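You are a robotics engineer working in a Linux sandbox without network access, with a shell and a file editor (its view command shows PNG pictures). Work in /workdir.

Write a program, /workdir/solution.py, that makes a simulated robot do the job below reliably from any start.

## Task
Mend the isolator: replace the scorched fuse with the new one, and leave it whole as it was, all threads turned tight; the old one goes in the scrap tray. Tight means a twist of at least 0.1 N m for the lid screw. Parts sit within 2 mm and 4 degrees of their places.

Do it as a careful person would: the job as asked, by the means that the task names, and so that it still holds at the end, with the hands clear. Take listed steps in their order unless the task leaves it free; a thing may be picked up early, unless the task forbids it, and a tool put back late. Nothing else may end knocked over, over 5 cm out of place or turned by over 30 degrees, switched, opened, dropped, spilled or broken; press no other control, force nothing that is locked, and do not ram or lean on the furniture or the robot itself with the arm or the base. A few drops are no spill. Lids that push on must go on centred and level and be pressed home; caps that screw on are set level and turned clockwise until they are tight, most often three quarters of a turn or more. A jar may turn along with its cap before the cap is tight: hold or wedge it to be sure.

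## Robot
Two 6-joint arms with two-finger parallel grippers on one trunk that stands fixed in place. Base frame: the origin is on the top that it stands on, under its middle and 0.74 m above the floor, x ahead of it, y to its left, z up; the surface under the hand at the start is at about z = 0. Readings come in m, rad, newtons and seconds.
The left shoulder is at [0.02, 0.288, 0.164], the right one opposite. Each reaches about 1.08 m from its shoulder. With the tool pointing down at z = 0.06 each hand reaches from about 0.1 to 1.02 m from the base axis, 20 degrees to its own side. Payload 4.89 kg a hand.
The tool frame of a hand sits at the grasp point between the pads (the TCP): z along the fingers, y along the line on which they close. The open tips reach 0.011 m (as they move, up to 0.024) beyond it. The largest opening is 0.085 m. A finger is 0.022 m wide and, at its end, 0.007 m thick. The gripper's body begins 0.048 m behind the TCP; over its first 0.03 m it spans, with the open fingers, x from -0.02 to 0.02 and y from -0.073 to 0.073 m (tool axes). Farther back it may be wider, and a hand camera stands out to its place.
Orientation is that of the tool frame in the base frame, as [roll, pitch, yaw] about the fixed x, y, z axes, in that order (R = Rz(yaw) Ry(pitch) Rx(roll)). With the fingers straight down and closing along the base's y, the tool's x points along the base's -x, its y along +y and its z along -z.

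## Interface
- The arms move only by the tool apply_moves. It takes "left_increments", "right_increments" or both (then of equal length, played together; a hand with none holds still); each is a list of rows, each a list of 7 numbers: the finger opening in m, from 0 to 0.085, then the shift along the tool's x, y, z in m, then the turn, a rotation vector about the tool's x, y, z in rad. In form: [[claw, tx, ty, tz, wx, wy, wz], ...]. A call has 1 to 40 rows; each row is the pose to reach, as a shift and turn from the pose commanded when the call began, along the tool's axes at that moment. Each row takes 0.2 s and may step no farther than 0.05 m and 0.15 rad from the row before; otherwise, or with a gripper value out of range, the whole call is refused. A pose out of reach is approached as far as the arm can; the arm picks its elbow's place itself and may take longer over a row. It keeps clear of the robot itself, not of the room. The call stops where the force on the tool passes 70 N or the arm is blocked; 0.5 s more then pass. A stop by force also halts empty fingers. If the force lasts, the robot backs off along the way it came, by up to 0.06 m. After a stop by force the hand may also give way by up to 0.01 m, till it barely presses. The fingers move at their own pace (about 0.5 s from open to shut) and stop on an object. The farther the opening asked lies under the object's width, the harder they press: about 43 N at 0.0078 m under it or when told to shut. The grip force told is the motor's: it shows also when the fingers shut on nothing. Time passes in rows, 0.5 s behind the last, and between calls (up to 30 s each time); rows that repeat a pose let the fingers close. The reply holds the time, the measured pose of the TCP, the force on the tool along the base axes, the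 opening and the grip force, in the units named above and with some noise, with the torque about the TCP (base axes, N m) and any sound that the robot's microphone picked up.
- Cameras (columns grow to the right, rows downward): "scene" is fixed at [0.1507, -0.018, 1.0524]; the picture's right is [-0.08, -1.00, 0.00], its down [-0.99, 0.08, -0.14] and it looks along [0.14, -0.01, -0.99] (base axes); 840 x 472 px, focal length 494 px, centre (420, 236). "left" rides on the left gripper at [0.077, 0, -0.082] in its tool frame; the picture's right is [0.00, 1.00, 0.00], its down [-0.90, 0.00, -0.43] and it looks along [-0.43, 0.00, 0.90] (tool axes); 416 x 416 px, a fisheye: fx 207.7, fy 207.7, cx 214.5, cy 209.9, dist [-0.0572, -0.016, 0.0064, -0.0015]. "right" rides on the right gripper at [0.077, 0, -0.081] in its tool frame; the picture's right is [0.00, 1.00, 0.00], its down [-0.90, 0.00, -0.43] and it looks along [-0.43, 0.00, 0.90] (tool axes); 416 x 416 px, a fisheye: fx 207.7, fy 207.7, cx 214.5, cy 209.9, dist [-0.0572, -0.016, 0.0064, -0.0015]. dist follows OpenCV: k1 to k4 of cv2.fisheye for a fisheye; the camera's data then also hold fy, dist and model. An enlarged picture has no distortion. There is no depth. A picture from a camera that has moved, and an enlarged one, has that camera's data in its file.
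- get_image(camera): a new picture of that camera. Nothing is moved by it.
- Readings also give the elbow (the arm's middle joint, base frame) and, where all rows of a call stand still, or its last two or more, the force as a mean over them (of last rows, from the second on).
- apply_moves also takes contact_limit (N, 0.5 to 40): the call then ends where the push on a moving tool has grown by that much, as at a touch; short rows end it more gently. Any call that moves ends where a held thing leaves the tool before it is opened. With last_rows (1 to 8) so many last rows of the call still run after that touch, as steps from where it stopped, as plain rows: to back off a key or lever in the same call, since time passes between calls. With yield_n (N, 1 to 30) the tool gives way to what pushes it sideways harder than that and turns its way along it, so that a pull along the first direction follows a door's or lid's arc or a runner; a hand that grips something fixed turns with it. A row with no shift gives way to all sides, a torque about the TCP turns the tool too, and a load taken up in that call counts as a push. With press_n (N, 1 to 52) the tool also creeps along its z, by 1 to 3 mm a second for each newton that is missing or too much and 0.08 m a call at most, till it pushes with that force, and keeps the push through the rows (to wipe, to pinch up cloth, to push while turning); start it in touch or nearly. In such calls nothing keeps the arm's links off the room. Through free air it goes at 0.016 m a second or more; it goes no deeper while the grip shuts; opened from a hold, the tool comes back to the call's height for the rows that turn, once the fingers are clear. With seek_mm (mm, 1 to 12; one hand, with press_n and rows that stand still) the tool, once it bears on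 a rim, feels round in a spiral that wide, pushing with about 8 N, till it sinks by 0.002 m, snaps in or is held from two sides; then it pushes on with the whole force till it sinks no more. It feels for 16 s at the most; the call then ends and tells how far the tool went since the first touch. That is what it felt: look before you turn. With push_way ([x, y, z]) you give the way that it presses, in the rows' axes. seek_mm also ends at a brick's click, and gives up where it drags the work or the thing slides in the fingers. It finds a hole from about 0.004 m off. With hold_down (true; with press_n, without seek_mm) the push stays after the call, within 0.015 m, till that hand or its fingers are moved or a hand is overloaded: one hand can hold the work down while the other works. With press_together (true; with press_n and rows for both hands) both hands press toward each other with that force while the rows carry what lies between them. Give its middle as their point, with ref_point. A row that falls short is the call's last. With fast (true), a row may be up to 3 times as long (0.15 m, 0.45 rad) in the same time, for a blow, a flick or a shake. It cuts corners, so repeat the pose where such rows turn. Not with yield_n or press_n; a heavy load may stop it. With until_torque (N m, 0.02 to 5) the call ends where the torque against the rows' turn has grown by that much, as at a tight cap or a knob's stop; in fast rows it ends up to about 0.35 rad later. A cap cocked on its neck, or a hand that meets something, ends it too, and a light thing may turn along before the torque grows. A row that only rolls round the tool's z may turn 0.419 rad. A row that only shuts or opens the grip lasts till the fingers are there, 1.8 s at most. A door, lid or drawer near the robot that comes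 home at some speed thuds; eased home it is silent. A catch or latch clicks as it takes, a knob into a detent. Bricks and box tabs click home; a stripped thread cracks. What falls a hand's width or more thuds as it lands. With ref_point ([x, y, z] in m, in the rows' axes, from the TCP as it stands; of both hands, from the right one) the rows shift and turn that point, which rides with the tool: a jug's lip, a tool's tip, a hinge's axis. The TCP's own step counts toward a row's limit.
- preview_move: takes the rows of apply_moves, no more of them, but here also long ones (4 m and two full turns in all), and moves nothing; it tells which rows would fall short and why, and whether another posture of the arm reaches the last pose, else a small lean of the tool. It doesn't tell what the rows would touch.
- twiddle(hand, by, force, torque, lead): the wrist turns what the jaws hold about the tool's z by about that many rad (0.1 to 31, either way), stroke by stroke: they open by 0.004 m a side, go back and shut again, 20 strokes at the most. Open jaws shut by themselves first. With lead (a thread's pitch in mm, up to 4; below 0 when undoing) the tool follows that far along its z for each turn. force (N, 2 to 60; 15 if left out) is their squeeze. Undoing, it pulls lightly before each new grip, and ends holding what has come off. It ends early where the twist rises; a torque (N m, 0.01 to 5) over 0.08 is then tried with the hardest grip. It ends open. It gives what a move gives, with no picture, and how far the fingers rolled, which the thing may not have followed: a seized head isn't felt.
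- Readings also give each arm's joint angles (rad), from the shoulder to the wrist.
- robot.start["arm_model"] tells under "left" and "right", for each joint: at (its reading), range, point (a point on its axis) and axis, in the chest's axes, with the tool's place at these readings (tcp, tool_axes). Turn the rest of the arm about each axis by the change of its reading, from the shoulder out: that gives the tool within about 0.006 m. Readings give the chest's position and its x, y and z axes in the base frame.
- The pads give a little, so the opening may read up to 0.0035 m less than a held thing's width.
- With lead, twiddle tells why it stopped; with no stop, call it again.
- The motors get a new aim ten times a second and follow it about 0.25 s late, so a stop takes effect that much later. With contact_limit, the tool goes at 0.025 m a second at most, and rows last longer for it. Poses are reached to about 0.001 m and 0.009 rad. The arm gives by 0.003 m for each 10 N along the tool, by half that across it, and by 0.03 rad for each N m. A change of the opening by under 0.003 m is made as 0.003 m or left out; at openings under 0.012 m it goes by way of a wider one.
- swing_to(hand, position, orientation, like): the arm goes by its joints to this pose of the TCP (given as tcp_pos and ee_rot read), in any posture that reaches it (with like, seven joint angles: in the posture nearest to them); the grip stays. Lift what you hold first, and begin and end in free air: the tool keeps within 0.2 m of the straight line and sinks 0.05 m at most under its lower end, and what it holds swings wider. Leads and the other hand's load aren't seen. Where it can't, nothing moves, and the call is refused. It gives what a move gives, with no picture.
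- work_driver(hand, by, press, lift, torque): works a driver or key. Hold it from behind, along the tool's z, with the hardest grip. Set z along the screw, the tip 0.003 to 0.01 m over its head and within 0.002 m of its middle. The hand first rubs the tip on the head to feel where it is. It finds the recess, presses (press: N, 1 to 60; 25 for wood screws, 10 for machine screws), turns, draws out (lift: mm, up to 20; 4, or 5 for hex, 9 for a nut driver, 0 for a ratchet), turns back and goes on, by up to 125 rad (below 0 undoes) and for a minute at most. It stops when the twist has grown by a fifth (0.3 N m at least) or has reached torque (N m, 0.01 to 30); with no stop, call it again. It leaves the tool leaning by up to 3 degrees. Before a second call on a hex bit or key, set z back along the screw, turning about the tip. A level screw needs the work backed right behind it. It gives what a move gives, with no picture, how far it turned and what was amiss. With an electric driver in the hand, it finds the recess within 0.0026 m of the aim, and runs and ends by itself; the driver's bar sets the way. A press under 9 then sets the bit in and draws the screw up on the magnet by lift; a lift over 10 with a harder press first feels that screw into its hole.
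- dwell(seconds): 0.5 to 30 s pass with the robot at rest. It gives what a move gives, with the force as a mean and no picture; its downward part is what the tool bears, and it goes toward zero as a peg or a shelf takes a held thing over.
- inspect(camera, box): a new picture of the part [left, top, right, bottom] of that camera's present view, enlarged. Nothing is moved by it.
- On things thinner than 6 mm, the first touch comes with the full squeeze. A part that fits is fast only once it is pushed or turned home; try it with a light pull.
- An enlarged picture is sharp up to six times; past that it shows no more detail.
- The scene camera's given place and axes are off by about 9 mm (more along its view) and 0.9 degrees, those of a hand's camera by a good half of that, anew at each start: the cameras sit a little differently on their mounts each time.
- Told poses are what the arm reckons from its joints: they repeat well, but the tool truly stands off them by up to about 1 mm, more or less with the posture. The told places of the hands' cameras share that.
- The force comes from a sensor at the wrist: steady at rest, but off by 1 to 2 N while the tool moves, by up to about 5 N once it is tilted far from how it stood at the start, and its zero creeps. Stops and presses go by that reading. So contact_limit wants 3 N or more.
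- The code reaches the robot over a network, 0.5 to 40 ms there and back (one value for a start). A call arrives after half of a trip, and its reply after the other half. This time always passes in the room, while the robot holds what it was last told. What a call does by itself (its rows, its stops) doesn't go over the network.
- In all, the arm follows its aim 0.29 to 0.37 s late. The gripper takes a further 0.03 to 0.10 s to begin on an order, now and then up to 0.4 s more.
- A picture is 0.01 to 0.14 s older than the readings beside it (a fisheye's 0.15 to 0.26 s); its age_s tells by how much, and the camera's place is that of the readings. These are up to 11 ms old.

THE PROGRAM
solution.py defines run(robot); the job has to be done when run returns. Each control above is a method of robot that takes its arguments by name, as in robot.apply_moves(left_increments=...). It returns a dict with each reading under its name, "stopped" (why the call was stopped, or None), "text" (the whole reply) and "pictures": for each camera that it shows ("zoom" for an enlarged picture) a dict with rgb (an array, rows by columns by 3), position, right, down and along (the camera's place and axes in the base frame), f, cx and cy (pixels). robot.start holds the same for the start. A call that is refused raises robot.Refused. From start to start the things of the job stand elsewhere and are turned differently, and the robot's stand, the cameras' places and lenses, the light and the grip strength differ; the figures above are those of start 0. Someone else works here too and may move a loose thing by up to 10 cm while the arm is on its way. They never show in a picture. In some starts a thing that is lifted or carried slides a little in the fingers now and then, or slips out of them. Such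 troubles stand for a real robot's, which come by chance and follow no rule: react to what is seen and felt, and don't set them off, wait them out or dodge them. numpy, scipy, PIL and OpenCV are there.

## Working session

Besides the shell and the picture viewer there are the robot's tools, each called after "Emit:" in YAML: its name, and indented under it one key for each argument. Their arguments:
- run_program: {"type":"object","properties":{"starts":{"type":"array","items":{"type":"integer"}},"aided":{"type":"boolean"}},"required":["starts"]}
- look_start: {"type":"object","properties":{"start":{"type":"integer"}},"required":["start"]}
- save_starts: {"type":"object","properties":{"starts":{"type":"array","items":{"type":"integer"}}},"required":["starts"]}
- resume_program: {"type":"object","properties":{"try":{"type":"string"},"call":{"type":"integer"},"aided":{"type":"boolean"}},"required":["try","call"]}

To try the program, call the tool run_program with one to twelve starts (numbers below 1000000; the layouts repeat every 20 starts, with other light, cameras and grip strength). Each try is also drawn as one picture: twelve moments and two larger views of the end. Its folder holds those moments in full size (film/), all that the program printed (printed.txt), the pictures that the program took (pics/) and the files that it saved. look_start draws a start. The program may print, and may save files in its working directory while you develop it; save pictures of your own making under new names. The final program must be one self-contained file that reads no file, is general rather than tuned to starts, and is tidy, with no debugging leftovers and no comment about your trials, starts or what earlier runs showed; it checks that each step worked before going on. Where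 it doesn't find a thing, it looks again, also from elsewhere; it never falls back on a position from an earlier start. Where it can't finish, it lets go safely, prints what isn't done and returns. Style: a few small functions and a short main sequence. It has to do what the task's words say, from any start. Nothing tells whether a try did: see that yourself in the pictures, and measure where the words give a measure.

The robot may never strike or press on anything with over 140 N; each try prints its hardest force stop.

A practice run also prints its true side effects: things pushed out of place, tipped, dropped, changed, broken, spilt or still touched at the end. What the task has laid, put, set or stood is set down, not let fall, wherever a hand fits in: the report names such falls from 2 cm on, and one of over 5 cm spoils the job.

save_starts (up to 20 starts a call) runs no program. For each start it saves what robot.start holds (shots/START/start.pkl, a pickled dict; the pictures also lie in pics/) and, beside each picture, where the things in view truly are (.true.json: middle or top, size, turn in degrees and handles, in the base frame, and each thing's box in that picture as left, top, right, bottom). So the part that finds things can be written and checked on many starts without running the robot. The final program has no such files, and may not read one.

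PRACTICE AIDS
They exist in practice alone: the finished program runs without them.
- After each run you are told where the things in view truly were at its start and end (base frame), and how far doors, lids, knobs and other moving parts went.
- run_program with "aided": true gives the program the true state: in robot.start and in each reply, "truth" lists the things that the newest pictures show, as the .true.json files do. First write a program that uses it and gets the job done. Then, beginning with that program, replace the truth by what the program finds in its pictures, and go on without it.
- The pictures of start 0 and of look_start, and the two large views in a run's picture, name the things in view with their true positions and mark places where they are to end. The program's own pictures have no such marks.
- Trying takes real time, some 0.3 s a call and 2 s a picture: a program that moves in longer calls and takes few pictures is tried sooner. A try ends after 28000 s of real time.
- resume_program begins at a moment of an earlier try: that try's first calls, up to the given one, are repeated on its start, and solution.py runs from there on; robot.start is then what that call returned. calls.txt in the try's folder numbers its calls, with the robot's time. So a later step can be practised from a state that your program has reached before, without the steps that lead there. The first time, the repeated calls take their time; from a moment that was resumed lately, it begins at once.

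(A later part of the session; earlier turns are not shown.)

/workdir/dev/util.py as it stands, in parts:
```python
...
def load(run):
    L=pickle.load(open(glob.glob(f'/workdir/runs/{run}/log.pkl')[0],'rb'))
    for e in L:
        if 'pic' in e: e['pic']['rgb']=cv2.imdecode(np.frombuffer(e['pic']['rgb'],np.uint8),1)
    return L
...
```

View /workdir/pics/chk.png

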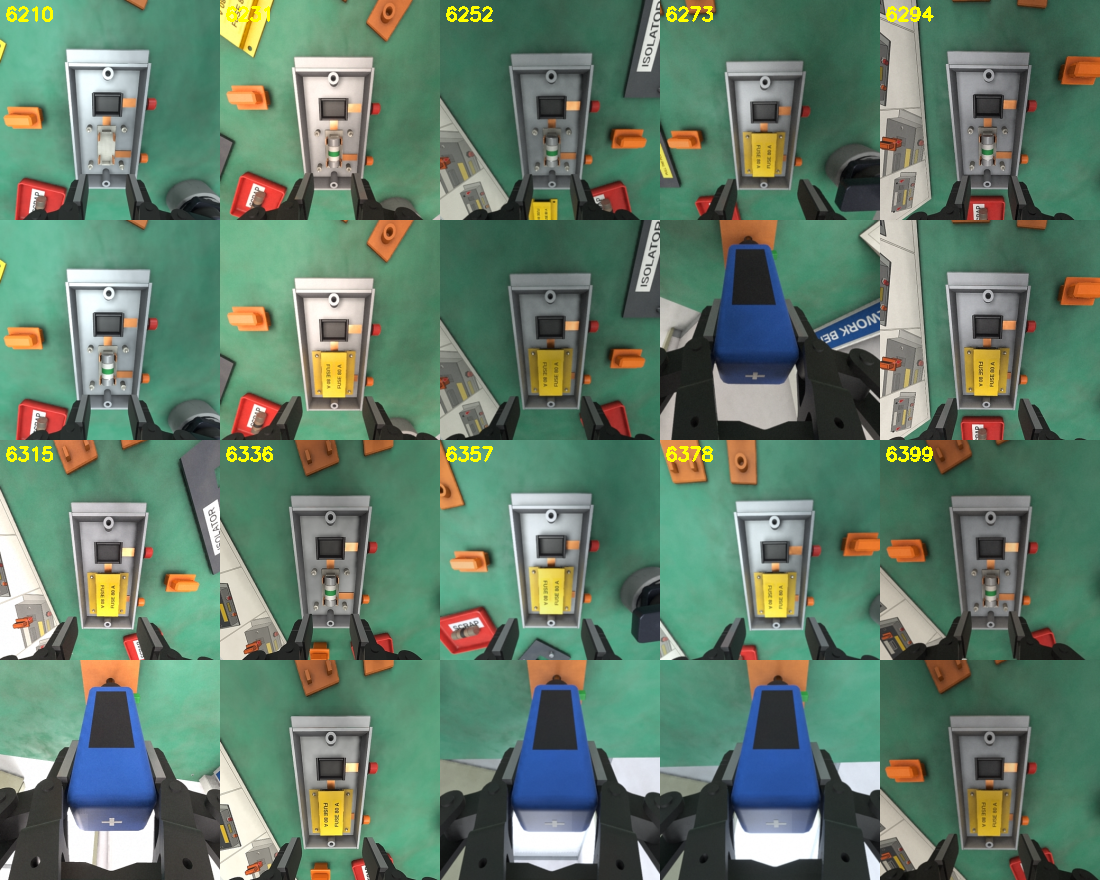

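Emit:
run_program:
  starts: [7000,7021,7042,7063,7084,7105,7126,7147,7168,7189]

```text
start 7000: the program ran to its end; ended at 665 s after 427 calls; force stops 0; side effects: none; picture: runs/070_start7000/film.png
truly, at the start (base frame, m): isolator middle [0.219, -0.066, 0.026], turned -84.0 degrees; isolator lid middle [0.225, -0.065, 0.059], turned -84.0 degrees; new fuse middle [0.46, -0.15, 0.011], turned -80.0 degrees; lid screw middle [0.216, 0.023, 0.049], turned -84.0 degrees; lid screw middle [0.235, -0.152, 0.049], turned -84.0 degrees; orange service plug middle [0.231, -0.113, 0.057], turned -84.0 degrees; scrap top [0.37, 0.185, 0.004], turned -88.0 degrees; electric cross screwdriver middle [0.434, -0.406, 0.159], turned -72.0 degrees; way bar (green end pushed in: it drives in; red: o middle [0.43, -0.407, 0.108], slid to 0.005 (shut -0.005, open 0.005); electric cross screwdriver shaft middle [0.435, -0.405, 0.055], turned to -0.0 degrees (shut 0.0, open 360.0); tool block middle [0.435, -0.405, 0.035], turned -72.0 degrees; scrap tray middle [0.37, 0.185, 0.011], turned -88.0 degrees; leaflet middle [0.692, -0.159, 0.133], turned -90.0 degrees; fuse rest middle [0.4, -0.255, 0.009], turned -87.0 degrees; screw stand middle [0.315, -0.255, 0.009], turned -92.0 degrees; return tags bin middle [0.745, 0.46, 0.04], turned -88.0 degrees
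truly, at the end (base frame, m): isolator middle [0.219, -0.066, 0.026], turned -84.0 degrees; isolator lid middle [0.226, -0.065, 0.059], turned -84.0 degrees; new fuse middle [0.222, -0.035, 0.027], turned -84.0 degrees; lid screw middle [0.216, 0.023, 0.049], turned -163.0 degrees; lid screw middle [0.235, -0.152, 0.049], turned 33.0 degrees; orange service plug middle [0.231, -0.113, 0.057], turned -84.0 degrees; scorched fuse middle [0.37, 0.187, 0.015], turned -88.0 degrees; scrap top [0.37, 0.185, 0.004], turned -88.0 degrees; electric cross screwdriver middle [0.438, -0.406, 0.159], turned -72.0 degrees; way bar (green end pushed in: it drives in; red: o middle [0.432, -0.407, 0.109], slid to 0.005 (shut -0.005, open 0.005); electric cross screwdriver shaft middle [0.435, -0.406, 0.055], turned to 2889.9 degrees (shut 0.0, open 360.0); tool block middle [0.435, -0.405, 0.035], turned -72.0 degrees; fuse rest middle [0.4, -0.255, 0.009], turned -87.0 degrees; screw stand middle [0.315, -0.255, 0.009], turned -92.0 degrees; leaflet middle [0.692, -0.159, 0.133], turned -90.0 degrees
truly, parts that move: way bar (green end pushed in: it drives in; red: o slides from -5 (shut) to 5 (open) mm: 5 at the start, -5 to 5 on the way, 5 at the end; electric cross screwdriver shaft turns from 0 (shut) to 360 (open) degrees: -0 at the start, -0 to 6014.7 on the way, 2889.9 at the end
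The isolator is mended.

start 7021: the program ran to its end; ended at 662 s after 402 calls; force stops 0; side effects: none; picture: runs/070_start7021/film.png
truly, at the start (base frame, m): isolator middle [0.201, -0.115, 0.026], turned -149.0 degrees; isolator lid middle [0.205, -0.12, 0.059], turned -149.0 degrees; new fuse middle [0.45, -0.232, 0.011], turned 31.0 degrees; lid screw middle [0.28, -0.075, 0.049], turned -149.0 degrees; lid screw middle [0.129, -0.166, 0.049], turned -149.0 degrees; orange service plug middle [0.164, -0.145, 0.057], turned -149.0 degrees; scrap top [0.32, 0.135, 0.004], turned -88.0 degrees; leaflet middle [0.645, -0.05, 0.133], turned -90.0 degrees; scrap tray middle [0.32, 0.135, 0.011], turned -88.0 degrees; electric cross screwdriver middle [0.219, -0.465, 0.159], turned -105.0 degrees; fuse rest middle [0.35, -0.305, 0.009], turned -87.0 degrees; return tags bin middle [0.695, 0.41, 0.04], turned -88.0 degrees; electric cross screwdriver shaft middle [0.22, -0.465, 0.055], turned to -0.0 degrees (shut 0.0, open 360.0); tool block middle [0.22, -0.465, 0.035], turned -105.0 degrees
truly, at the end (base frame, m): isolator middle [0.201, -0.115, 0.026], turned -149.0 degrees; isolator lid middle [0.204, -0.12, 0.059], turned -149.0 degrees; new fuse middle [0.23, -0.105, 0.027], turned 31.0 degrees; lid screw middle [0.28, -0.075, 0.049], turned 122.0 degrees; lid screw middle [0.129, -0.166, 0.049], turned -81.0 degrees; orange service plug middle [0.163, -0.145, 0.057], turned -149.0 degrees; scorched fuse middle [0.32, 0.136, 0.015], turned -88.0 degrees; scrap top [0.32, 0.135, 0.004], turned -88.0 degrees; electric cross screwdriver middle [0.222, -0.468, 0.159], turned -106.0 degrees; way bar (green end pushed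 in: it drives in; red: o middle [0.216, -0.465, 0.109], slid to 0.005 (shut -0.005, open 0.005); fuse rest middle [0.35, -0.305, 0.009], turned -87.0 degrees; screw stand middle [0.265, -0.305, 0.009], turned -92.0 degrees; tool block middle [0.22, -0.465, 0.035], turned -105.0 degrees
truly, parts that move: electric cross screwdriver shaft turns from 0 (shut) to 360 (open) degrees: -0 at the start, -0 to 6671.1 on the way, 3486.4 at the end; way bar (green end pushed in: it drives in; red: o slides from -5 (shut) to 5 (open) mm: 5 at the start, -5 to 5 on the way, 5 at the end
The isolator is mended.

start 7042: the program ran to its end; ended at 791 s after 483 calls; force stops 0; side effects: none; picture: runs/070_start7042/film.png
truly, at the start (base frame, m): isolator middle [0.216, -0.123, 0.026], turned -88.0 degrees; isolator lid middle [0.222, -0.123, 0.059], turned -88.0 degrees; new fuse middle [0.354, -0.157, 0.011], turned 90.0 degrees; lid screw middle [0.219, -0.035, 0.049], turned -88.0 degrees; lid screw middle [0.226, -0.211, 0.049], turned -88.0 degrees; orange service plug middle [0.224, -0.171, 0.057], turned -88.0 degrees; scrap top [0.32, 0.135, 0.004], turned -88.0 degrees; electric cross screwdriver middle [0.327, -0.441, 0.159], turned -98.0 degrees; leaflet middle [0.541, -0.096, 0.133], turned -102.0 degrees; way bar (green end pushed in: it drives in; red: o middle [0.323, -0.44, 0.108], slid to 0.005 (shut -0.005, open 0.005); tool block middle [0.328, -0.441, 0.035], turned -98.0 degrees; scrap tray middle [0.32, 0.135, 0.011], turned -88.0 degrees; fuse rest middle [0.35, -0.305, 0.009], turned -87.0 degrees; screw stand middle [0.265, -0.305, 0.009], turned -92.0 degrees
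truly, at the end (base frame, m): isolator middle [0.216, -0.123, 0.026], turned -88.0 degrees; isolator lid middle [0.223, -0.123, 0.059], turned -88.0 degrees; new fuse middle [0.221, -0.092, 0.027], turned 92.0 degrees; lid screw middle [0.226, -0.211, 0.049], turned -51.0 degrees; orange service plug middle [0.224, -0.171, 0.057], turned -88.0 degrees; scorched fuse middle [0.32, 0.137, 0.015], turned -88.0 degrees; scrap top [0.32, 0.135, 0.004], turned -88.0 degrees; electric cross screwdriver middle [0.328, -0.442, 0.159], turned -99.0 degrees; way bar (green end pushed in: it drives in; red: o middle [0.323, -0.441, 0.109], slid to 0.005 (shut -0.005, open 0.005); tool block middle [0.328, -0.441, 0.035], turned -98.0 degrees; fuse rest middle [0.35, -0.305, 0.009], turned -87.0 degrees; screw stand middle [0.265, -0.305, 0.009], turned -92.0 degrees; leaflet middle [0.541, -0.096, 0.133], turned -102.0 degrees
truly, parts that move: way bar (green end pushed in: it drives in; red: o slides from -5 (shut) to 5 (open) mm: 5 at the start, -5 to 5 on the way, 5 at the end; electric cross screwdriver shaft turns from 0 (shut) to 360 (open) degrees: -0 at the start, -0 to 5298.5 on the way, 2065.1 at the end
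The isolator is mended.

start 7063: the program ran to its end; ended at 831 s after 481 calls; force stops 0; side effects: none; picture: runs/070_start7063/film.png
truly, at the start (base frame, m): isolator middle [0.307, -0.067, 0.026], turned -79.0 degrees; isolator lid middle [0.314, -0.066, 0.059], turned -79.0 degrees; new fuse middle [0.447, -0.357, 0.011], turned 90.0 degrees; lid screw middle [0.298, 0.021, 0.049], turned -79.0 degrees; lid screw middle [0.33, -0.152, 0.049], turned -79.0 degrees; orange service plug middle [0.323, -0.113, 0.057], turned -79.0 degrees; scrap top [0.37, 0.185, 0.004], turned -88.0 degrees; electric cross screwdriver middle [0.29, -0.429, 0.159], turned -119.0 degrees; way bar (green end pushed in: it drives in; red: o middle [0.286, -0.427, 0.108], slid to 0.005 (shut -0.005, open 0.005); fuse rest middle [0.4, -0.255, 0.009], turned -87.0 degrees; leaflet middle [0.663, 0.015, 0.133], turned -93.0 degrees; electric cross screwdriver shaft middle [0.291, -0.429, 0.055], turned to -0.0 degrees (shut 0.0, open 360.0); scrap tray middle [0.37, 0.185, 0.011], turned -88.0 degrees; tool block middle [0.291, -0.429, 0.035], turned -119.0 degrees; screw stand middle [0.315, -0.255, 0.009], turned -92.0 degrees; return tags bin middle [0.745, 0.46, 0.04], turned -88.0 degrees
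truly, at the end (base frame, m): isolator middle [0.307, -0.067, 0.026], turned -79.0 degrees; isolator lid middle [0.314, -0.065, 0.059], turned -79.0 degrees; new fuse middle [0.308, -0.037, 0.027], turned 101.0 degrees; lid screw middle [0.298, 0.021, 0.049], turned -112.0 degrees; lid screw middle [0.33, -0.152, 0.049], turned 143.0 degrees; orange service plug middle [0.323, -0.113, 0.057], turned -80.0 degrees; scorched fuse middle [0.37, 0.186, 0.015], turned -88.0 degrees; scrap top [0.37, 0.185, 0.004], turned -88.0 degrees; electric cross screwdriver middle [0.291, -0.432, 0.159], turned -119.0 degrees; way bar (green end pushed in: it drives in; red: o middle [0.287, -0.428, 0.109], slid to 0.005 (shut -0.005, open 0.005); tool block middle [0.292, -0.429, 0.035], turned -119.0 degrees; fuse rest middle [0.4, -0.255, 0.009], turned -87.0 degrees; screw stand middle [0.315, -0.255, 0.009], turned -92.0 degrees
truly, parts that move: way bar (green end pushed in: it drives in; red: o slides from -5 (shut) to 5 (open) mm: 5 at the start, -5 to 5 on the way, 5 at the end; electric cross screwdriver shaft turns from 0 (shut) to 360 (open) degrees: -0 at the start, -0 to 5876.9 on the way, 2800.9 at the end
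Mishap: something slipped out of the fingers
Mishap: something slipped out of the fingers
The isolator is mended.

start 7084: the program ran to its end; ended at 802 s after 499 calls; force stops 0; side effects: none; picture: runs/070_start7084/film.png
truly, at the start (base frame, m): isolator middle [0.17, -0.165, 0.026], turned -103.0 degrees; isolator lid middle [0.176, -0.167, 0.059], turned -103.0 degrees; new fuse middle [0.372, -0.278, 0.011], turned -36.0 degrees; lid screw middle [0.195, -0.081, 0.049], turned -103.0 degrees; lid screw middle [0.157, -0.253, 0.049], turned -103.0 degrees; orange service plug middle [0.165, -0.214, 0.057], turned -103.0 degrees; scrap top [0.32, 0.085, 0.004], turned -88.0 degrees; leaflet middle [0.615, -0.08, 0.133], turned -93.0 degrees; electric cross screwdriver middle [0.205, -0.509, 0.159], turned -89.0 degrees; scrap tray middle [0.32, 0.085, 0.011], turned -88.0 degrees; way bar (green end pushed in: it drives in; red: o middle [0.2, -0.509, 0.108], slid to 0.005 (shut -0.005, open 0.005); electric cross screwdriver shaft middle [0.205, -0.509, 0.055], turned to -0.0 degrees (shut 0.0, open 360.0); tool block middle [0.206, -0.509, 0.035], turned -89.0 degrees; fuse rest middle [0.35, -0.355, 0.009], turned -87.0 degrees; screw stand middle [0.265, -0.355, 0.009], turned -92.0 degrees
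truly, at the end (base frame, m): isolator middle [0.169, -0.165, 0.026], turned -103.0 degrees; isolator lid middle [0.176, -0.167, 0.059], turned -103.0 degrees; new fuse middle [0.183, -0.137, 0.027], turned 77.0 degrees; lid screw middle [0.195, -0.081, 0.049], turned -82.0 degrees; lid screw middle [0.156, -0.253, 0.049], turned 63.0 degrees; orange service plug middle [0.165, -0.214, 0.057], turned -103.0 degrees; scorched fuse middle [0.319, 0.086, 0.015], turned -88.0 degrees; scrap top [0.32, 0.085, 0.004], turned -88.0 degrees; electric cross screwdriver middle [0.204, -0.509, 0.159], turned -89.0 degrees; fuse rest middle [0.35, -0.355, 0.009], turned -87.0 degrees; screw stand middle [0.265, -0.355, 0.009], turned -92.0 degrees; tool block middle [0.206, -0.51, 0.035], turned -89.0 degrees; leaflet middle [0.615, -0.08, 0.133], turned -93.0 degrees
truly, parts that move: way bar (green end pushed in: it drives in; red: o slides from -5 (shut) to 5 (open) mm: 5 at the start, -5 to 5 on the way, 5 at the end; electric cross screwdriver shaft turns from 0 (shut) to 360 (open) degrees: -0 at the start, -0 to 5149 on the way, 1987.7 at the end
The isolator is mended.

start 7105: the program ran to its end; ended at 927 s after 637 calls; force stops 0; side effects: none; picture: runs/070_start7105/film.png
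truly, at the start (base frame, m): isolator middle [0.353, -0.095, 0.026], turned -56.0 degrees; isolator lid middle [0.358, -0.092, 0.059], turned -56.0 degrees; new fuse middle [0.155, -0.167, 0.011], turned -105.0 degrees; lid screw middle [0.309, -0.019, 0.049], turned -56.0 degrees; lid screw middle [0.407, -0.165, 0.049], turned -56.0 degrees; orange service plug middle [0.385, -0.131, 0.057], turned -56.0 degrees; scrap top [0.32, 0.135, 0.004], turned -88.0 degrees; leaflet middle [0.624, -0.009, 0.133], turned -96.0 degrees; electric cross screwdriver middle [0.325, -0.479, 0.159], turned -93.0 degrees; return tags bin middle [0.695, 0.41, 0.04], turned -88.0 degrees; scrap tray middle [0.32, 0.135, 0.011], turned -88.0 degrees; way bar (green end pushed in: it drives in; red: o middle [0.321, -0.479, 0.108], slid to 0.005 (shut -0.005, open 0.005); fuse rest middle [0.35, -0.305, 0.009], turned -87.0 degrees; electric cross screwdriver shaft middle [0.326, -0.479, 0.055], turned to -0.0 degrees (shut 0.0, open 360.0)
truly, at the end (base frame, m): isolator middle [0.353, -0.097, 0.026], turned -56.0 degrees; isolator lid middle [0.358, -0.094, 0.059], turned -56.0 degrees; new fuse middle [0.341, -0.068, 0.027], turned -56.0 degrees; lid screw middle [0.309, -0.021, 0.049], turned 76.0 degrees; lid screw middle [0.408, -0.166, 0.049], turned 81.0 degrees; orange service plug middle [0.385, -0.133, 0.057], turned -56.0 degrees; scorched fuse middle [0.32, 0.136, 0.015], turned -88.0 degrees; scrap top [0.32, 0.135, 0.004], turned -88.0 degrees; electric cross screwdriver middle [0.326, -0.481, 0.159], turned -93.0 degrees; way bar (green end pushed in: it drives in; red: o middle [0.321, -0.481, 0.109], slid to 0.005 (shut -0.005, open 0.005); fuse rest middle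 [0.35, -0.305, 0.009], turned -87.0 degrees; screw stand middle [0.265, -0.305, 0.009], turned -92.0 degrees; tool block middle [0.326, -0.48, 0.035], turned -93.0 degrees
truly, parts that move: way bar (green end pushed in: it drives in; red: o slides from -5 (shut) to 5 (open) mm: 5 at the start, -5 to 5 on the way, 5 at the end; electric cross screwdriver shaft turns from 0 (shut) to 360 (open) degrees: -0 at the start, -0 to 7136.9 on the way, 3970.9 at the end
The isolator is mended.

start 7126: the program ran to its end; ended at 640 s after 427 calls; force stops 0; side effects: none; picture: runs/070_start7126/film.png
truly, at the start (base frame, m): isolator middle [0.153, -0.144, 0.026], turned -102.0 degrees; isolator lid middle [0.16, -0.145, 0.059], turned -102.0 degrees; new fuse middle [0.385, -0.212, 0.011], turned -149.0 degrees; lid screw middle [0.179, -0.059, 0.049], turned -102.0 degrees; lid screw middle [0.141, -0.231, 0.049], turned -102.0 degrees; orange service plug middle [0.149, -0.192, 0.057], turned -102.0 degrees; scrap top [0.27, 0.085, 0.004], turned -88.0 degrees; electric cross screwdriver middle [0.31, -0.48, 0.159], turned -72.0 degrees; way bar (green end pushed in: it drives in; red: o middle [0.306, -0.481, 0.108], slid to 0.005 (shut -0.005, open 0.005); leaflet middle [0.594, -0.16, 0.133], turned -91.0 degrees; tool block middle [0.311, -0.48, 0.035], turned -72.0 degrees; fuse rest middle [0.3, -0.355, 0.009], turned -87.0 degrees; scrap tray middle [0.27, 0.085, 0.011], turned -88.0 degrees; screw stand middle [0.215, -0.355, 0.009], turned -92.0 degrees
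truly, at the end (base frame, m): isolator middle [0.153, -0.144, 0.026], turned -102.0 degrees; isolator lid middle [0.16, -0.145, 0.059], turned -103.0 degrees; new fuse middle [0.166, -0.115, 0.027], turned -102.0 degrees; lid screw middle [0.179, -0.059, 0.049], turned 11.0 degrees; lid screw middle [0.141, -0.231, 0.049], turned -178.0 degrees; orange service plug middle [0.149, -0.192, 0.057], turned -102.0 degrees; scorched fuse middle [0.27, 0.086, 0.015], turned -88.0 degrees; scrap top [0.27, 0.085, 0.004], turned -88.0 degrees; electric cross screwdriver middle [0.312, -0.476, 0.159], turned -72.0 degrees; way bar (green end pushed in: it drives in; red: o middle [0.307, -0.479, 0.109], slid to 0.005 (shut -0.005, open 0.005); fuse rest middle [0.3, -0.355, 0.009], turned -87.0 degrees; tool block middle [0.311, -0.48, 0.035], turned -72.0 degrees; leaflet middle [0.594, -0.16, 0.133], turned -91.0 degrees; screw stand middle [0.215, -0.355, 0.009], turned -92.0 degrees; return tags bin middle [0.645, 0.36, 0.04], turned -88.0 degrees
truly, parts that move: way bar (green end pushed in: it drives in; red: o slides from -5 (shut) to 5 (open) mm: 5 at the start, -5 to 5 on the way, 5 at the end; electric cross screwdriver shaft turns from 0 (shut) to 360 (open) degrees: -0 at the start, -0 to 6081.1 on the way, 2900.3 at the end
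The isolator is mended.

start 7147: the program ran to its end; ended at 733 s after 447 calls; force stops 0; side effects: none; picture: runs/070_start7147/film.png
truly, at the start (base frame, m): isolator middle [0.308, -0.137, 0.026], turned -19.0 degrees; isolator lid middle [0.31, -0.13, 0.059], turned -19.0 degrees; new fuse middle [0.412, -0.443, 0.011], turned -136.0 degrees; lid screw middle [0.227, -0.101, 0.049], turned -19.0 degrees; lid screw middle [0.393, -0.159, 0.049], turned -19.0 degrees; orange service plug middle [0.355, -0.146, 0.057], turned -19.0 degrees; scrap top [0.37, 0.135, 0.004], turned -88.0 degrees; electric cross screwdriver middle [0.307, -0.442, 0.159], turned -73.0 degrees; way bar (green end pushed in: it drives in; red: o middle [0.302, -0.444, 0.108], slid to 0.005 (shut -0.005, open 0.005); leaflet middle [0.655, -0.123, 0.133], turned -91.0 degrees; fuse rest middle [0.4, -0.305, 0.009], turned -87.0 degrees; electric cross screwdriver shaft middle [0.307, -0.442, 0.055], turned to -0.0 degrees (shut 0.0, open 360.0); scrap tray middle [0.37, 0.135, 0.011], turned -88.0 degrees; tool block middle [0.308, -0.442, 0.035], turned -73.0 degrees; screw stand middle [0.315, -0.305, 0.009], turned -92.0 degrees
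truly, at the end (base frame, m): isolator middle [0.308, -0.137, 0.026], turned -19.0 degrees; isolator lid middle [0.31, -0.131, 0.059], turned -19.0 degrees; new fuse middle [0.282, -0.121, 0.027], turned -19.0 degrees; lid screw middle [0.227, -0.102, 0.049], turned 75.0 degrees; lid screw middle [0.393, -0.159, 0.049], turned -120.0 degrees; orange service plug middle [0.355, -0.146, 0.057], turned -19.0 degrees; scorched fuse middle [0.37, 0.137, 0.015], turned -88.0 degrees; scrap top [0.37, 0.135, 0.004], turned -88.0 degrees; electric cross screwdriver middle [0.307, -0.441, 0.159], turned -73.0 degrees; way bar (green end pushed in: it drives in; red: o middle [0.302, -0.443, 0.109], slid to 0.005 (shut -0.005, open 0.005); fuse rest middle [0.4, -0.305, 0.009], turned -87.0 degrees; tool block middle [0.307, -0.442, 0.035], turned -73.0 degrees; screw stand middle [0.315, -0.305, 0.009], turned -92.0 degrees; leaflet middle [0.655, -0.123, 0.133], turned -91.0 degrees
truly, parts that move: way bar (green end pushed in: it drives in; red: o slides from -5 (shut) to 5 (open) mm: 5 at the start, -5 to 5 on the way, 5 at the end; electric cross screwdriver shaft turns from 0 (shut) to 360 (open) degrees: -0 at the start, -0 to 6010.7 on the way, 2828.7 at the end
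The isolator is mended.

start 7168: the program ran to its end; ended at 662 s after 406 calls; force stops 0; side effects: none; picture: runs/070_start7168/film.png
truly, at the start (base frame, m): isolator middle [0.163, -0.172, 0.026], turned -151.0 degrees; isolator lid middle [0.166, -0.178, 0.059], turned -151.0 degrees; new fuse middle [0.347, -0.125, 0.011], turned 67.0 degrees; lid screw middle [0.243, -0.136, 0.049], turned -151.0 degrees; lid screw middle [0.088, -0.22, 0.049], turned -151.0 degrees; orange service plug middle [0.124, -0.201, 0.057], turned -151.0 degrees; scrap top [0.37, 0.085, 0.004], turned -88.0 degrees; electric cross screwdriver middle [0.364, -0.539, 0.159], turned -110.0 degrees; way bar (green end pushed in: it drives in; red: o middle [0.36, -0.537, 0.108], slid to 0.005 (shut -0.005, open 0.005); electric cross screwdriver shaft middle [0.365, -0.539, 0.055], turned to -0.0 degrees (shut 0.0, open 360.0); tool block middle [0.365, -0.539, 0.035], turned -110.0 degrees; scrap tray middle [0.37, 0.085, 0.011], turned -88.0 degrees; leaflet middle [0.7, -0.154, 0.133], turned -92.0 degrees; fuse rest middle [0.4, -0.355, 0.009], turned -87.0 degrees; screw stand middle [0.315, -0.355, 0.009], turned -92.0 degrees
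truly, at the end (base frame, m): isolator middle [0.163, -0.173, 0.026], turned -152.0 degrees; isolator lid middle [0.166, -0.179, 0.059], turned -151.0 degrees; new fuse middle [0.192, -0.164, 0.027], turned 28.0 degrees; lid screw middle [0.243, -0.136, 0.049], turned -76.0 degrees; lid screw middle [0.088, -0.22, 0.049], turned 45.0 degrees; orange service plug middle [0.123, -0.201, 0.057], turned -152.0 degrees; scorched fuse middle [0.372, 0.084, 0.015], turned -178.0 degrees; scrap top [0.37, 0.085, 0.004], turned -88.0 degrees; electric cross screwdriver middle [0.361, -0.54, 0.159], turned -110.0 degrees; way bar (green end pushed in: it drives in; red: o middle [0.358, -0.538, 0.108], slid to 0.005 (shut -0.005, open 0.005); fuse rest middle [0.4, -0.355, 0.009], turned -87.0 degrees; screw stand middle [0.315, -0.355, 0.009], turned -92.0 degrees; electric cross screwdriver shaft middle [0.364, -0.539, 0.055], turned to 3127.8 degrees (shut 0.0, open 360.0); tool block middle [0.364, -0.539, 0.035], turned -110.0 degrees
truly, parts that move: way bar (green end pushed in: it drives in; red: o slides from -5 (shut) to 5 (open) mm: 5 at the start, -5 to 5 on the way, 5 at the end; electric cross screwdriver shaft turns from 0 (shut) to 360 (open) degrees: -0 at the start, -0 to 6295.9 on the way, 3127.8 at the end
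The isolator is mended.

start 7189: the program ran to its end; ended at 684 s after 428 calls; force stops 0; side effects: none; picture: runs/070_start7189/film.png
truly, at the start (base frame, m): isolator middle [0.311, -0.123, 0.026], turned -91.0 degrees; isolator lid middle [0.318, -0.123, 0.059], turned -91.0 degrees; new fuse middle [0.436, -0.213, 0.011], turned 161.0 degrees; lid screw middle [0.32, -0.035, 0.049], turned -91.0 degrees; lid screw middle [0.316, -0.211, 0.049], turned -91.0 degrees; orange service plug middle [0.317, -0.171, 0.057], turned -91.0 degrees; scrap top [0.32, 0.135, 0.004], turned -88.0 degrees; leaflet middle [0.646, -0.176, 0.133], turned -94.0 degrees; fuse rest middle [0.35, -0.305, 0.009], turned -87.0 degrees; electric cross screwdriver middle [0.211, -0.493, 0.159], turned -115.0 degrees; scrap tray middle [0.32, 0.135, 0.011], turned -88.0 degrees; screw stand middle [0.265, -0.305, 0.009], turned -92.0 degrees; way bar (green end pushed in: it drives in; red: o middle [0.207, -0.491, 0.108], slid to 0.005 (shut -0.005, open 0.005); electric cross screwdriver shaft middle [0.212, -0.494, 0.055], turned to -0.0 degrees (shut 0.0, open 360.0); return tags bin middle [0.695, 0.41, 0.04], turned -88.0 degrees
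truly, at the end (base frame, m): isolator middle [0.311, -0.123, 0.026], turned -91.0 degrees; isolator lid middle [0.318, -0.123, 0.059], turned -92.0 degrees; new fuse middle [0.318, -0.093, 0.027], turned -91.0 degrees; lid screw middle [0.32, -0.035, 0.049], turned 56.0 degrees; lid screw middle [0.316, -0.211, 0.049], turned -101.0 degrees; orange service plug middle [0.317, -0.171, 0.057], turned -91.0 degrees; scorched fuse middle [0.32, 0.136, 0.015], turned -88.0 degrees; scrap top [0.32, 0.135, 0.004], turned -88.0 degrees; electric cross screwdriver middle [0.214, -0.496, 0.159], turned -115.0 degrees; way bar (green end pushed in: it drives in; red: o middle [0.208, -0.493, 0.109], slid to 0.005 (shut -0.005, open 0.005); fuse rest middle [0.35, -0.305, 0.009], turned -87.0 degrees; screw stand middle [0.265, -0.305, 0.009], turned -92.0 degrees; leaflet middle [0.646, -0.176, 0.133], turned -94.0 degrees; tool block middle [0.211, -0.494, 0.035], turned -115.0 degrees
truly, parts that move: way bar (green end pushed in: it drives in; red: o slides from -5 (shut) to 5 (open) mm: 5 at the start, -5 to 5 on the way, 5 at the end; electric cross screwdriver shaft turns from 0 (shut) to 360 (open) degrees: -0 at the start, -128.1 to 7097.4 on the way, 3962.4 at the end
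The isolator is mended.
```

```bash
cd /workdir; cmp solution.py dev/final_069.py && echo same; ls; ls runs 2>/dev/null | tail -30; ls -d */070* 2>/dev/null
```

```text
same
__pycache__
dev
pics
runs
shots
solution.py
start0
067_start504
067_start5050
067_start515
067_start6126
068_start3083
068_start3230
068_start411
068_start504
068_start515
068_start6126
069_start6210
069_start6231
069_start6252
069_start6273
069_start6294
069_start6315
069_start6336
069_start6357
069_start6378
069_start6399
070_start7000
070_start7021
070_start7042
070_start7063
070_start7084
070_start7105
070_start7126
070_start7147
070_start7168
070_start7189
runs/070_start7000
runs/070_start7021
runs/070_start7042
runs/070_start7063
runs/070_start7084
runs/070_start7105
runs/070_start7126
runs/070_start7147
runs/070_start7168
runs/070_start7189
```

```bash
cd /workdir/dev; cat chk.py; cat m.py
```

```text
import cv2,numpy as np,sys,glob,json
ims=[]
for d in sorted(glob.glob(f'/workdir/runs/{sys.argv[1]}_*')):
    fs=sorted(glob.glob(d+'/pics/*_zoom.json'),key=lambda f:int(f.split('/')[-1].split('_')[0]))
    hi=[f for f in fs for j in [json.load(open(f))] if abs(j['position'][2]-0.256)<0.014 and j['f']<340][-3:-1]
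    col=[cv2.resize(cv2.imread(f[:-4]+'png'),(220,220),interpolation=cv2.INTER_AREA) for f in hi]
    cv2.putText(col[0],d[-4:],(5,20),0,0.6,(0,255,255),2); ims.append(np.vstack(col))
n=(len(ims)+1)//2
while len(ims)%n: ims.append(0*ims[0])
cv2.imwrite('/workdir/pics/chk.png',np.vstack([np.hstack(ims[i:i+n]) for i in range(0,len(ims),n)]))
import cv2,numpy as np,sys,glob
size,cols=int(sys.argv[1]),int(sys.argv[2]); ims=[]
for a in sys.argv[3:]:
    r,ks=a.split(':')
    for k in ks.split(','):
        im=cv2.resize(cv2.imread(glob.glob(f'/workdir/runs/{r}/pics/{int(k):03d}_*.png')[0]),(size,size),interpolation=cv2.INTER_AREA); cv2.putText(im,r[-4:]+' '+k,(5,20),0,0.6,(0,255,255),2); ims.append(im)
while len(ims)%cols: ims.append(0*ims[0])
cv2.imwrite('/workdir/pics/m.png',np.vstack([np.hstack(ims[i:i+cols]) for i in range(0,len(ims),cols)]))
```

```bash
cd /workdir/dev; python3 chk.py 070; ls ../runs/070_start7042; ls ../runs/070_start7042/film; ls ../runs/070_start7042/pics | grep png | tail -14; cat ../runs/070_start7042/printed.txt; for d in ../runs/069_* ../runs/070_*; do echo $d $(cat $d/printed.txt | tr '\n' '|') $(wc -l < $d/calls.txt); done
```

```text
calls.txt
film
film.png
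pics
printed.txt
solution.py
00_0s.png
01_27s.png
02_73s.png
03_101s.png
04_146s.png
05_183s.png
06_255s.png
07_323s.png
08_445s.png
09_553s.png
10_720s.png
11_791s.png
465_zoom.png
466_zoom.png
481_zoom.png
482_zoom.png
486_zoom.png
487_zoom.png
496_zoom.png
497_zoom.png
501_zoom.png
502_zoom.png
512_zoom.png
514_zoom.png
519_zoom.png
523_zoom.png
The isolator is mended.
../runs/069_start6210 The isolator is mended.| 401
../runs/069_start6231 The isolator is mended.| 449
../runs/069_start6252 The isolator is mended.| 405
../runs/069_start6273 The isolator is mended.| 432
../runs/069_start6294 The isolator is mended.| 436
../runs/069_start6315 The isolator is mended.| 424
../runs/069_start6336 The isolator is mended.| 441
../runs/069_start6357 The isolator is mended.| 432
../runs/069_start6378 The isolator is mended.| 424
../runs/069_start6399 The isolator is mended.| 431
../runs/070_start7000 The isolator is mended.| 427
../runs/070_start7021 The isolator is mended.| 402
../runs/070_start7042 The isolator is mended.| 483
../runs/070_start7063 Mishap: something slipped out of the fingers|Mishap: something slipped out of the fingers|The isolator is mended.| 481
../runs/070_start7084 The isolator is mended.| 499
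../runs/070_start7105 The isolator is mended.| 637
../runs/070_start7126 The isolator is mended.| 427
../runs/070_start7147 The isolator is mended.| 447
../runs/070_start7168 The isolator is mended.| 406
../runs/070_start7189 The isolator is mended.| 428
```

View /workdir/pics/chk.png

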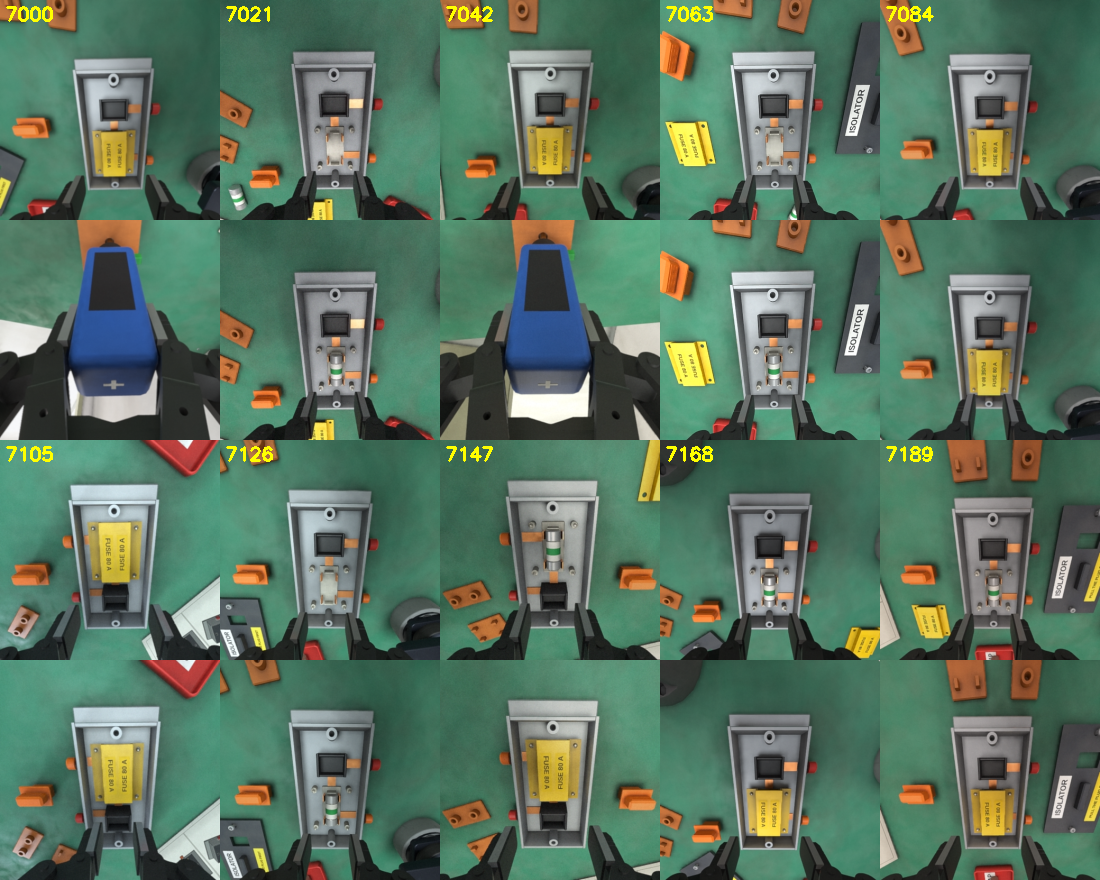

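```bash
cd /workdir/dev; cat > chk2.py <<'E'
import cv2,numpy as np,sys,glob,json
rows=[]
for s in sys.argv[1:]:
    d=f'/workdir/runs/{s}'
    fs=sorted(glob.glob(d+'/pics/*_zoom.json'),key=lambda f:int(f.split('/')[-1].split('_')[0]))
    hi=[f for f in fs for j in [json.load(open(f))] if abs(j['position'][2]-0.256)<0.014 and j['f']<340][-2:]
    col=[]
    for f in hi:
        im=cv2.resize(cv2.imread(f[:-4]+'png'),(300,300),interpolation=cv2.INTER_AREA)
        cv2.putText(im,s[-4:]+' '+f.split('/')[-1][:3],(5,20),0,0.6,(0,255,255),2); col.append(im)
    rows.append(np.vstack(col))
cv2.imwrite('/workdir/pics/chk2.png',np.hstack(rows))
E
python3 chk2.py 070_start7021 070_start7063 070_start7126 070_start7189; python3 m.py 380 3 070_start7042:501,502,512,514,519,523
```

```text
(no output)
```

View /workdir/pics/chk2.png

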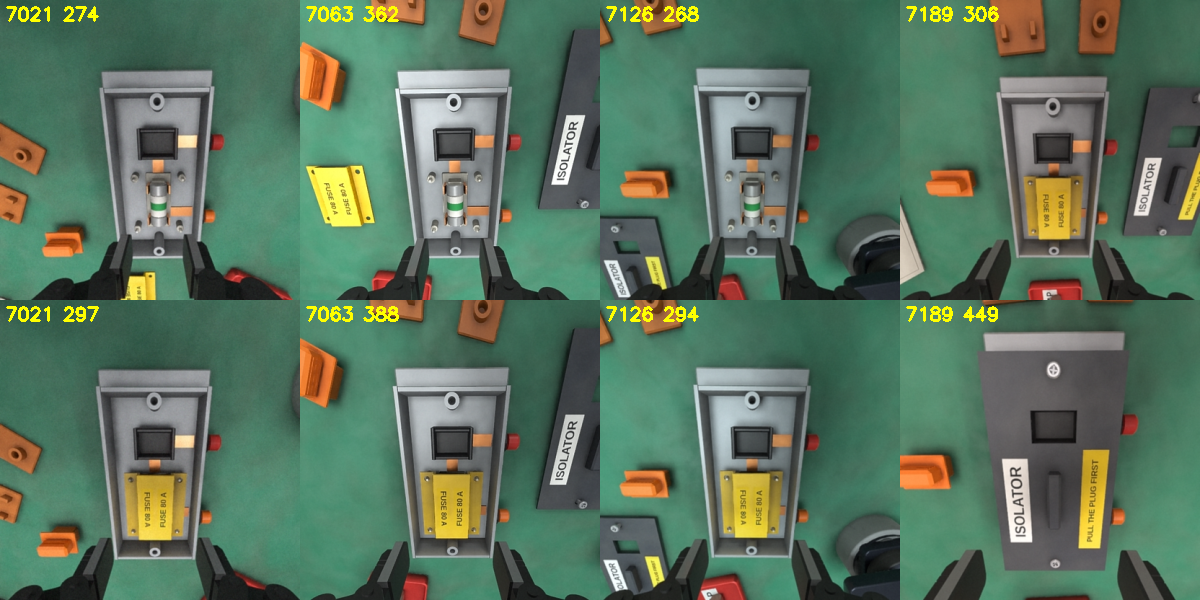

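View /workdir/pics/m.png

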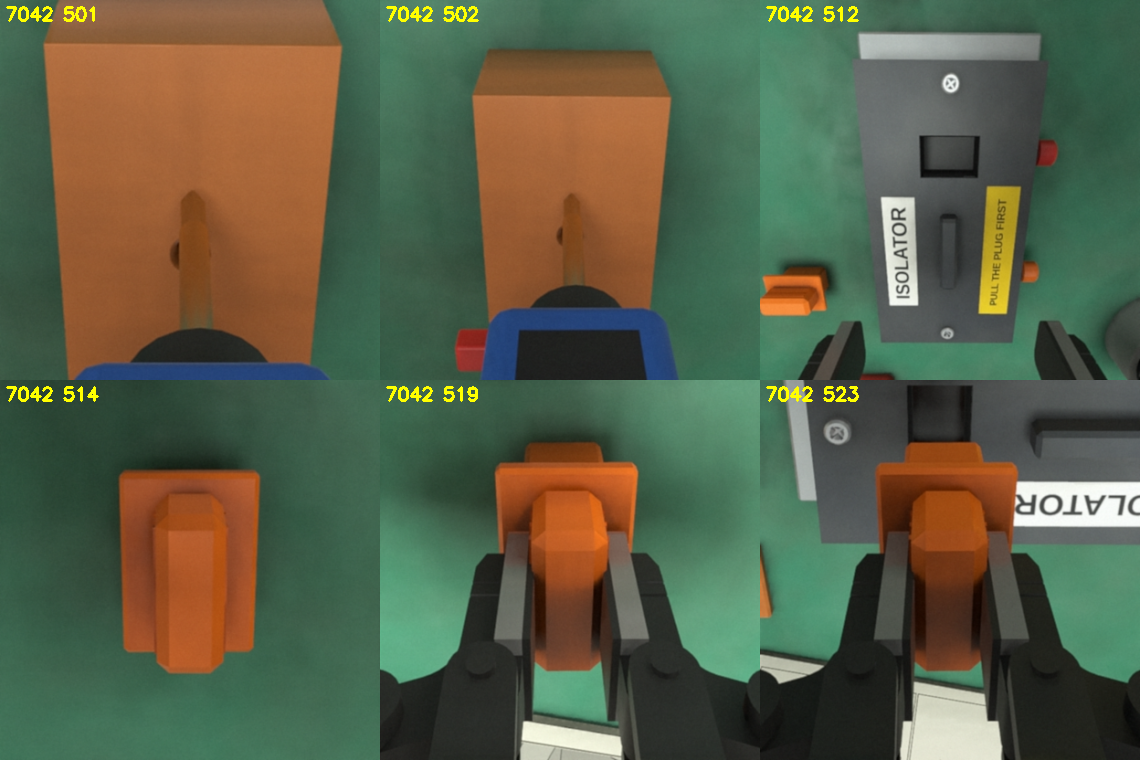

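View /workdir/runs/070_start7042/film.png

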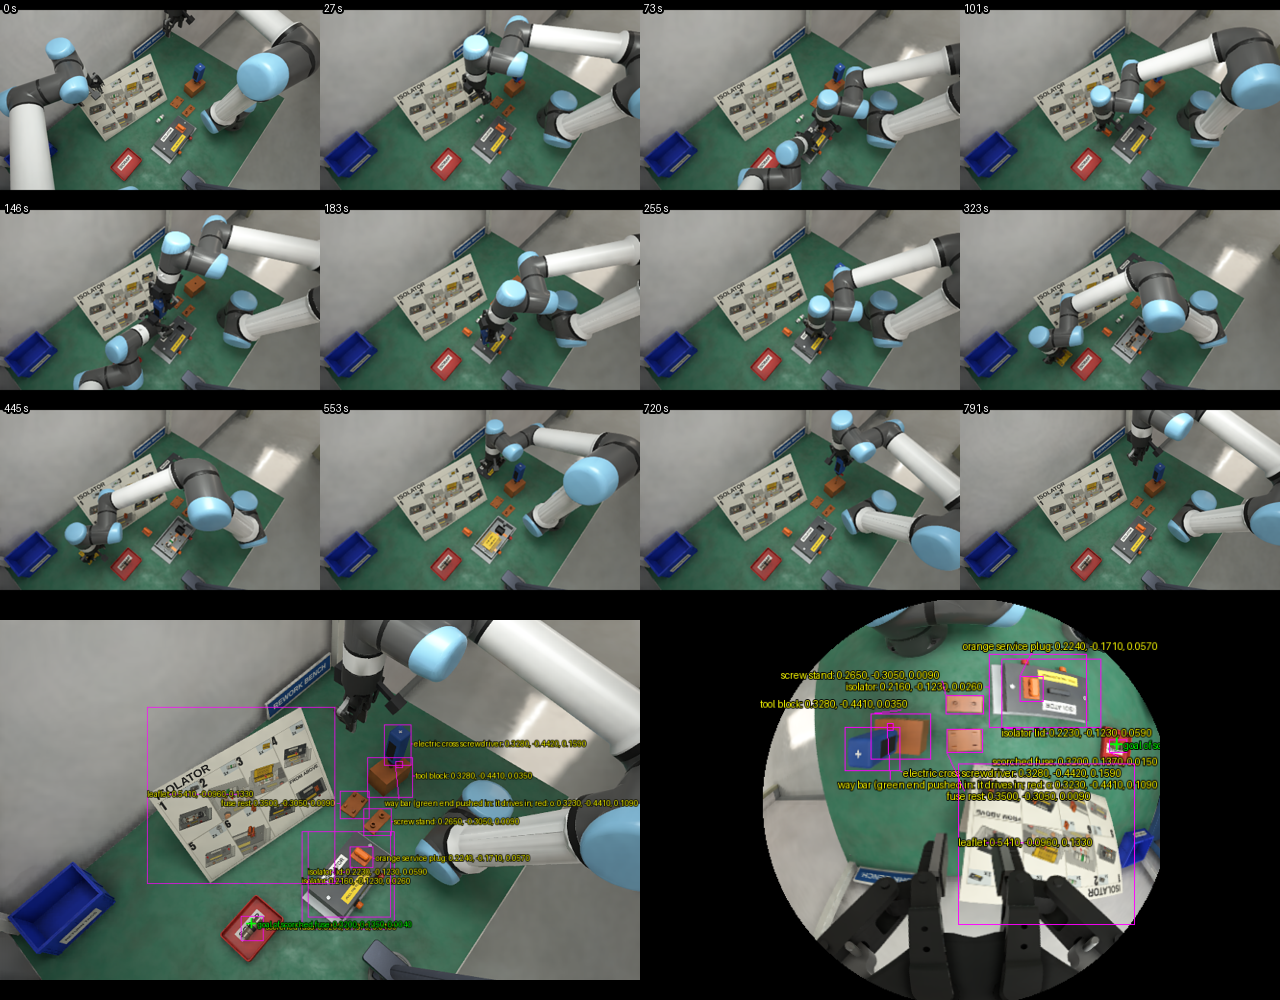

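```bash
cd /workdir/runs; for d in 069_* 070_*; do cmp -s $d/solution.py ../solution.py || echo DIFF $d; done; head -3 070_start7105/calls.txt | cut -c1-250; for d in 070_start7105 070_start7147 070_start7063; do echo == $d; grep -n "work_driver" $d/calls.txt | cut -c1-260; done; echo; grep -il "thud\|crack" 069_*/calls.txt 070_*/calls.txt; grep -i "left the\|leaves\|slip" 069_*/calls.txt 070_*/calls.txt | cut -c1-260
```

```text
1 1.1 s apply_moves
2 2.1 s apply_moves
3 5.4 s apply_moves
== 070_start7105
== 070_start7147
== 070_start7063
```

```bash
cd /workdir/dev; cat > strip.py <<'E'
import cv2,numpy as np,sys,glob
d=f'/workdir/runs/{sys.argv[1]}'
fs=sorted(glob.glob(d+'/pics/*.png'),key=lambda f:int(f.split('/')[-1].split('_')[0]))
print(len(fs))
idx=np.unique(np.linspace(0,len(fs)-1,min(len(fs),108)).round().astype(int))
ims=[]
for i in idx:
    im=cv2.resize(cv2.imread(fs[i]),(130,130),interpolation=cv2.INTER_AREA); cv2.putText(im,fs[i].split('/')[-1][:3],(3,14),0,0.45,(0,255,255),1); ims.append(im)
while len(ims)%12: ims.append(0*ims[0])
cv2.imwrite(sys.argv[2],np.vstack([np.hstack(ims[i:i+12]) for i in range(0,len(ims),12)]))
E
python3 strip.py 070_start7105 /workdir/pics/s7105.png; python3 strip.py 070_start7063 /workdir/pics/s7063.png
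```

```text
156
96
```

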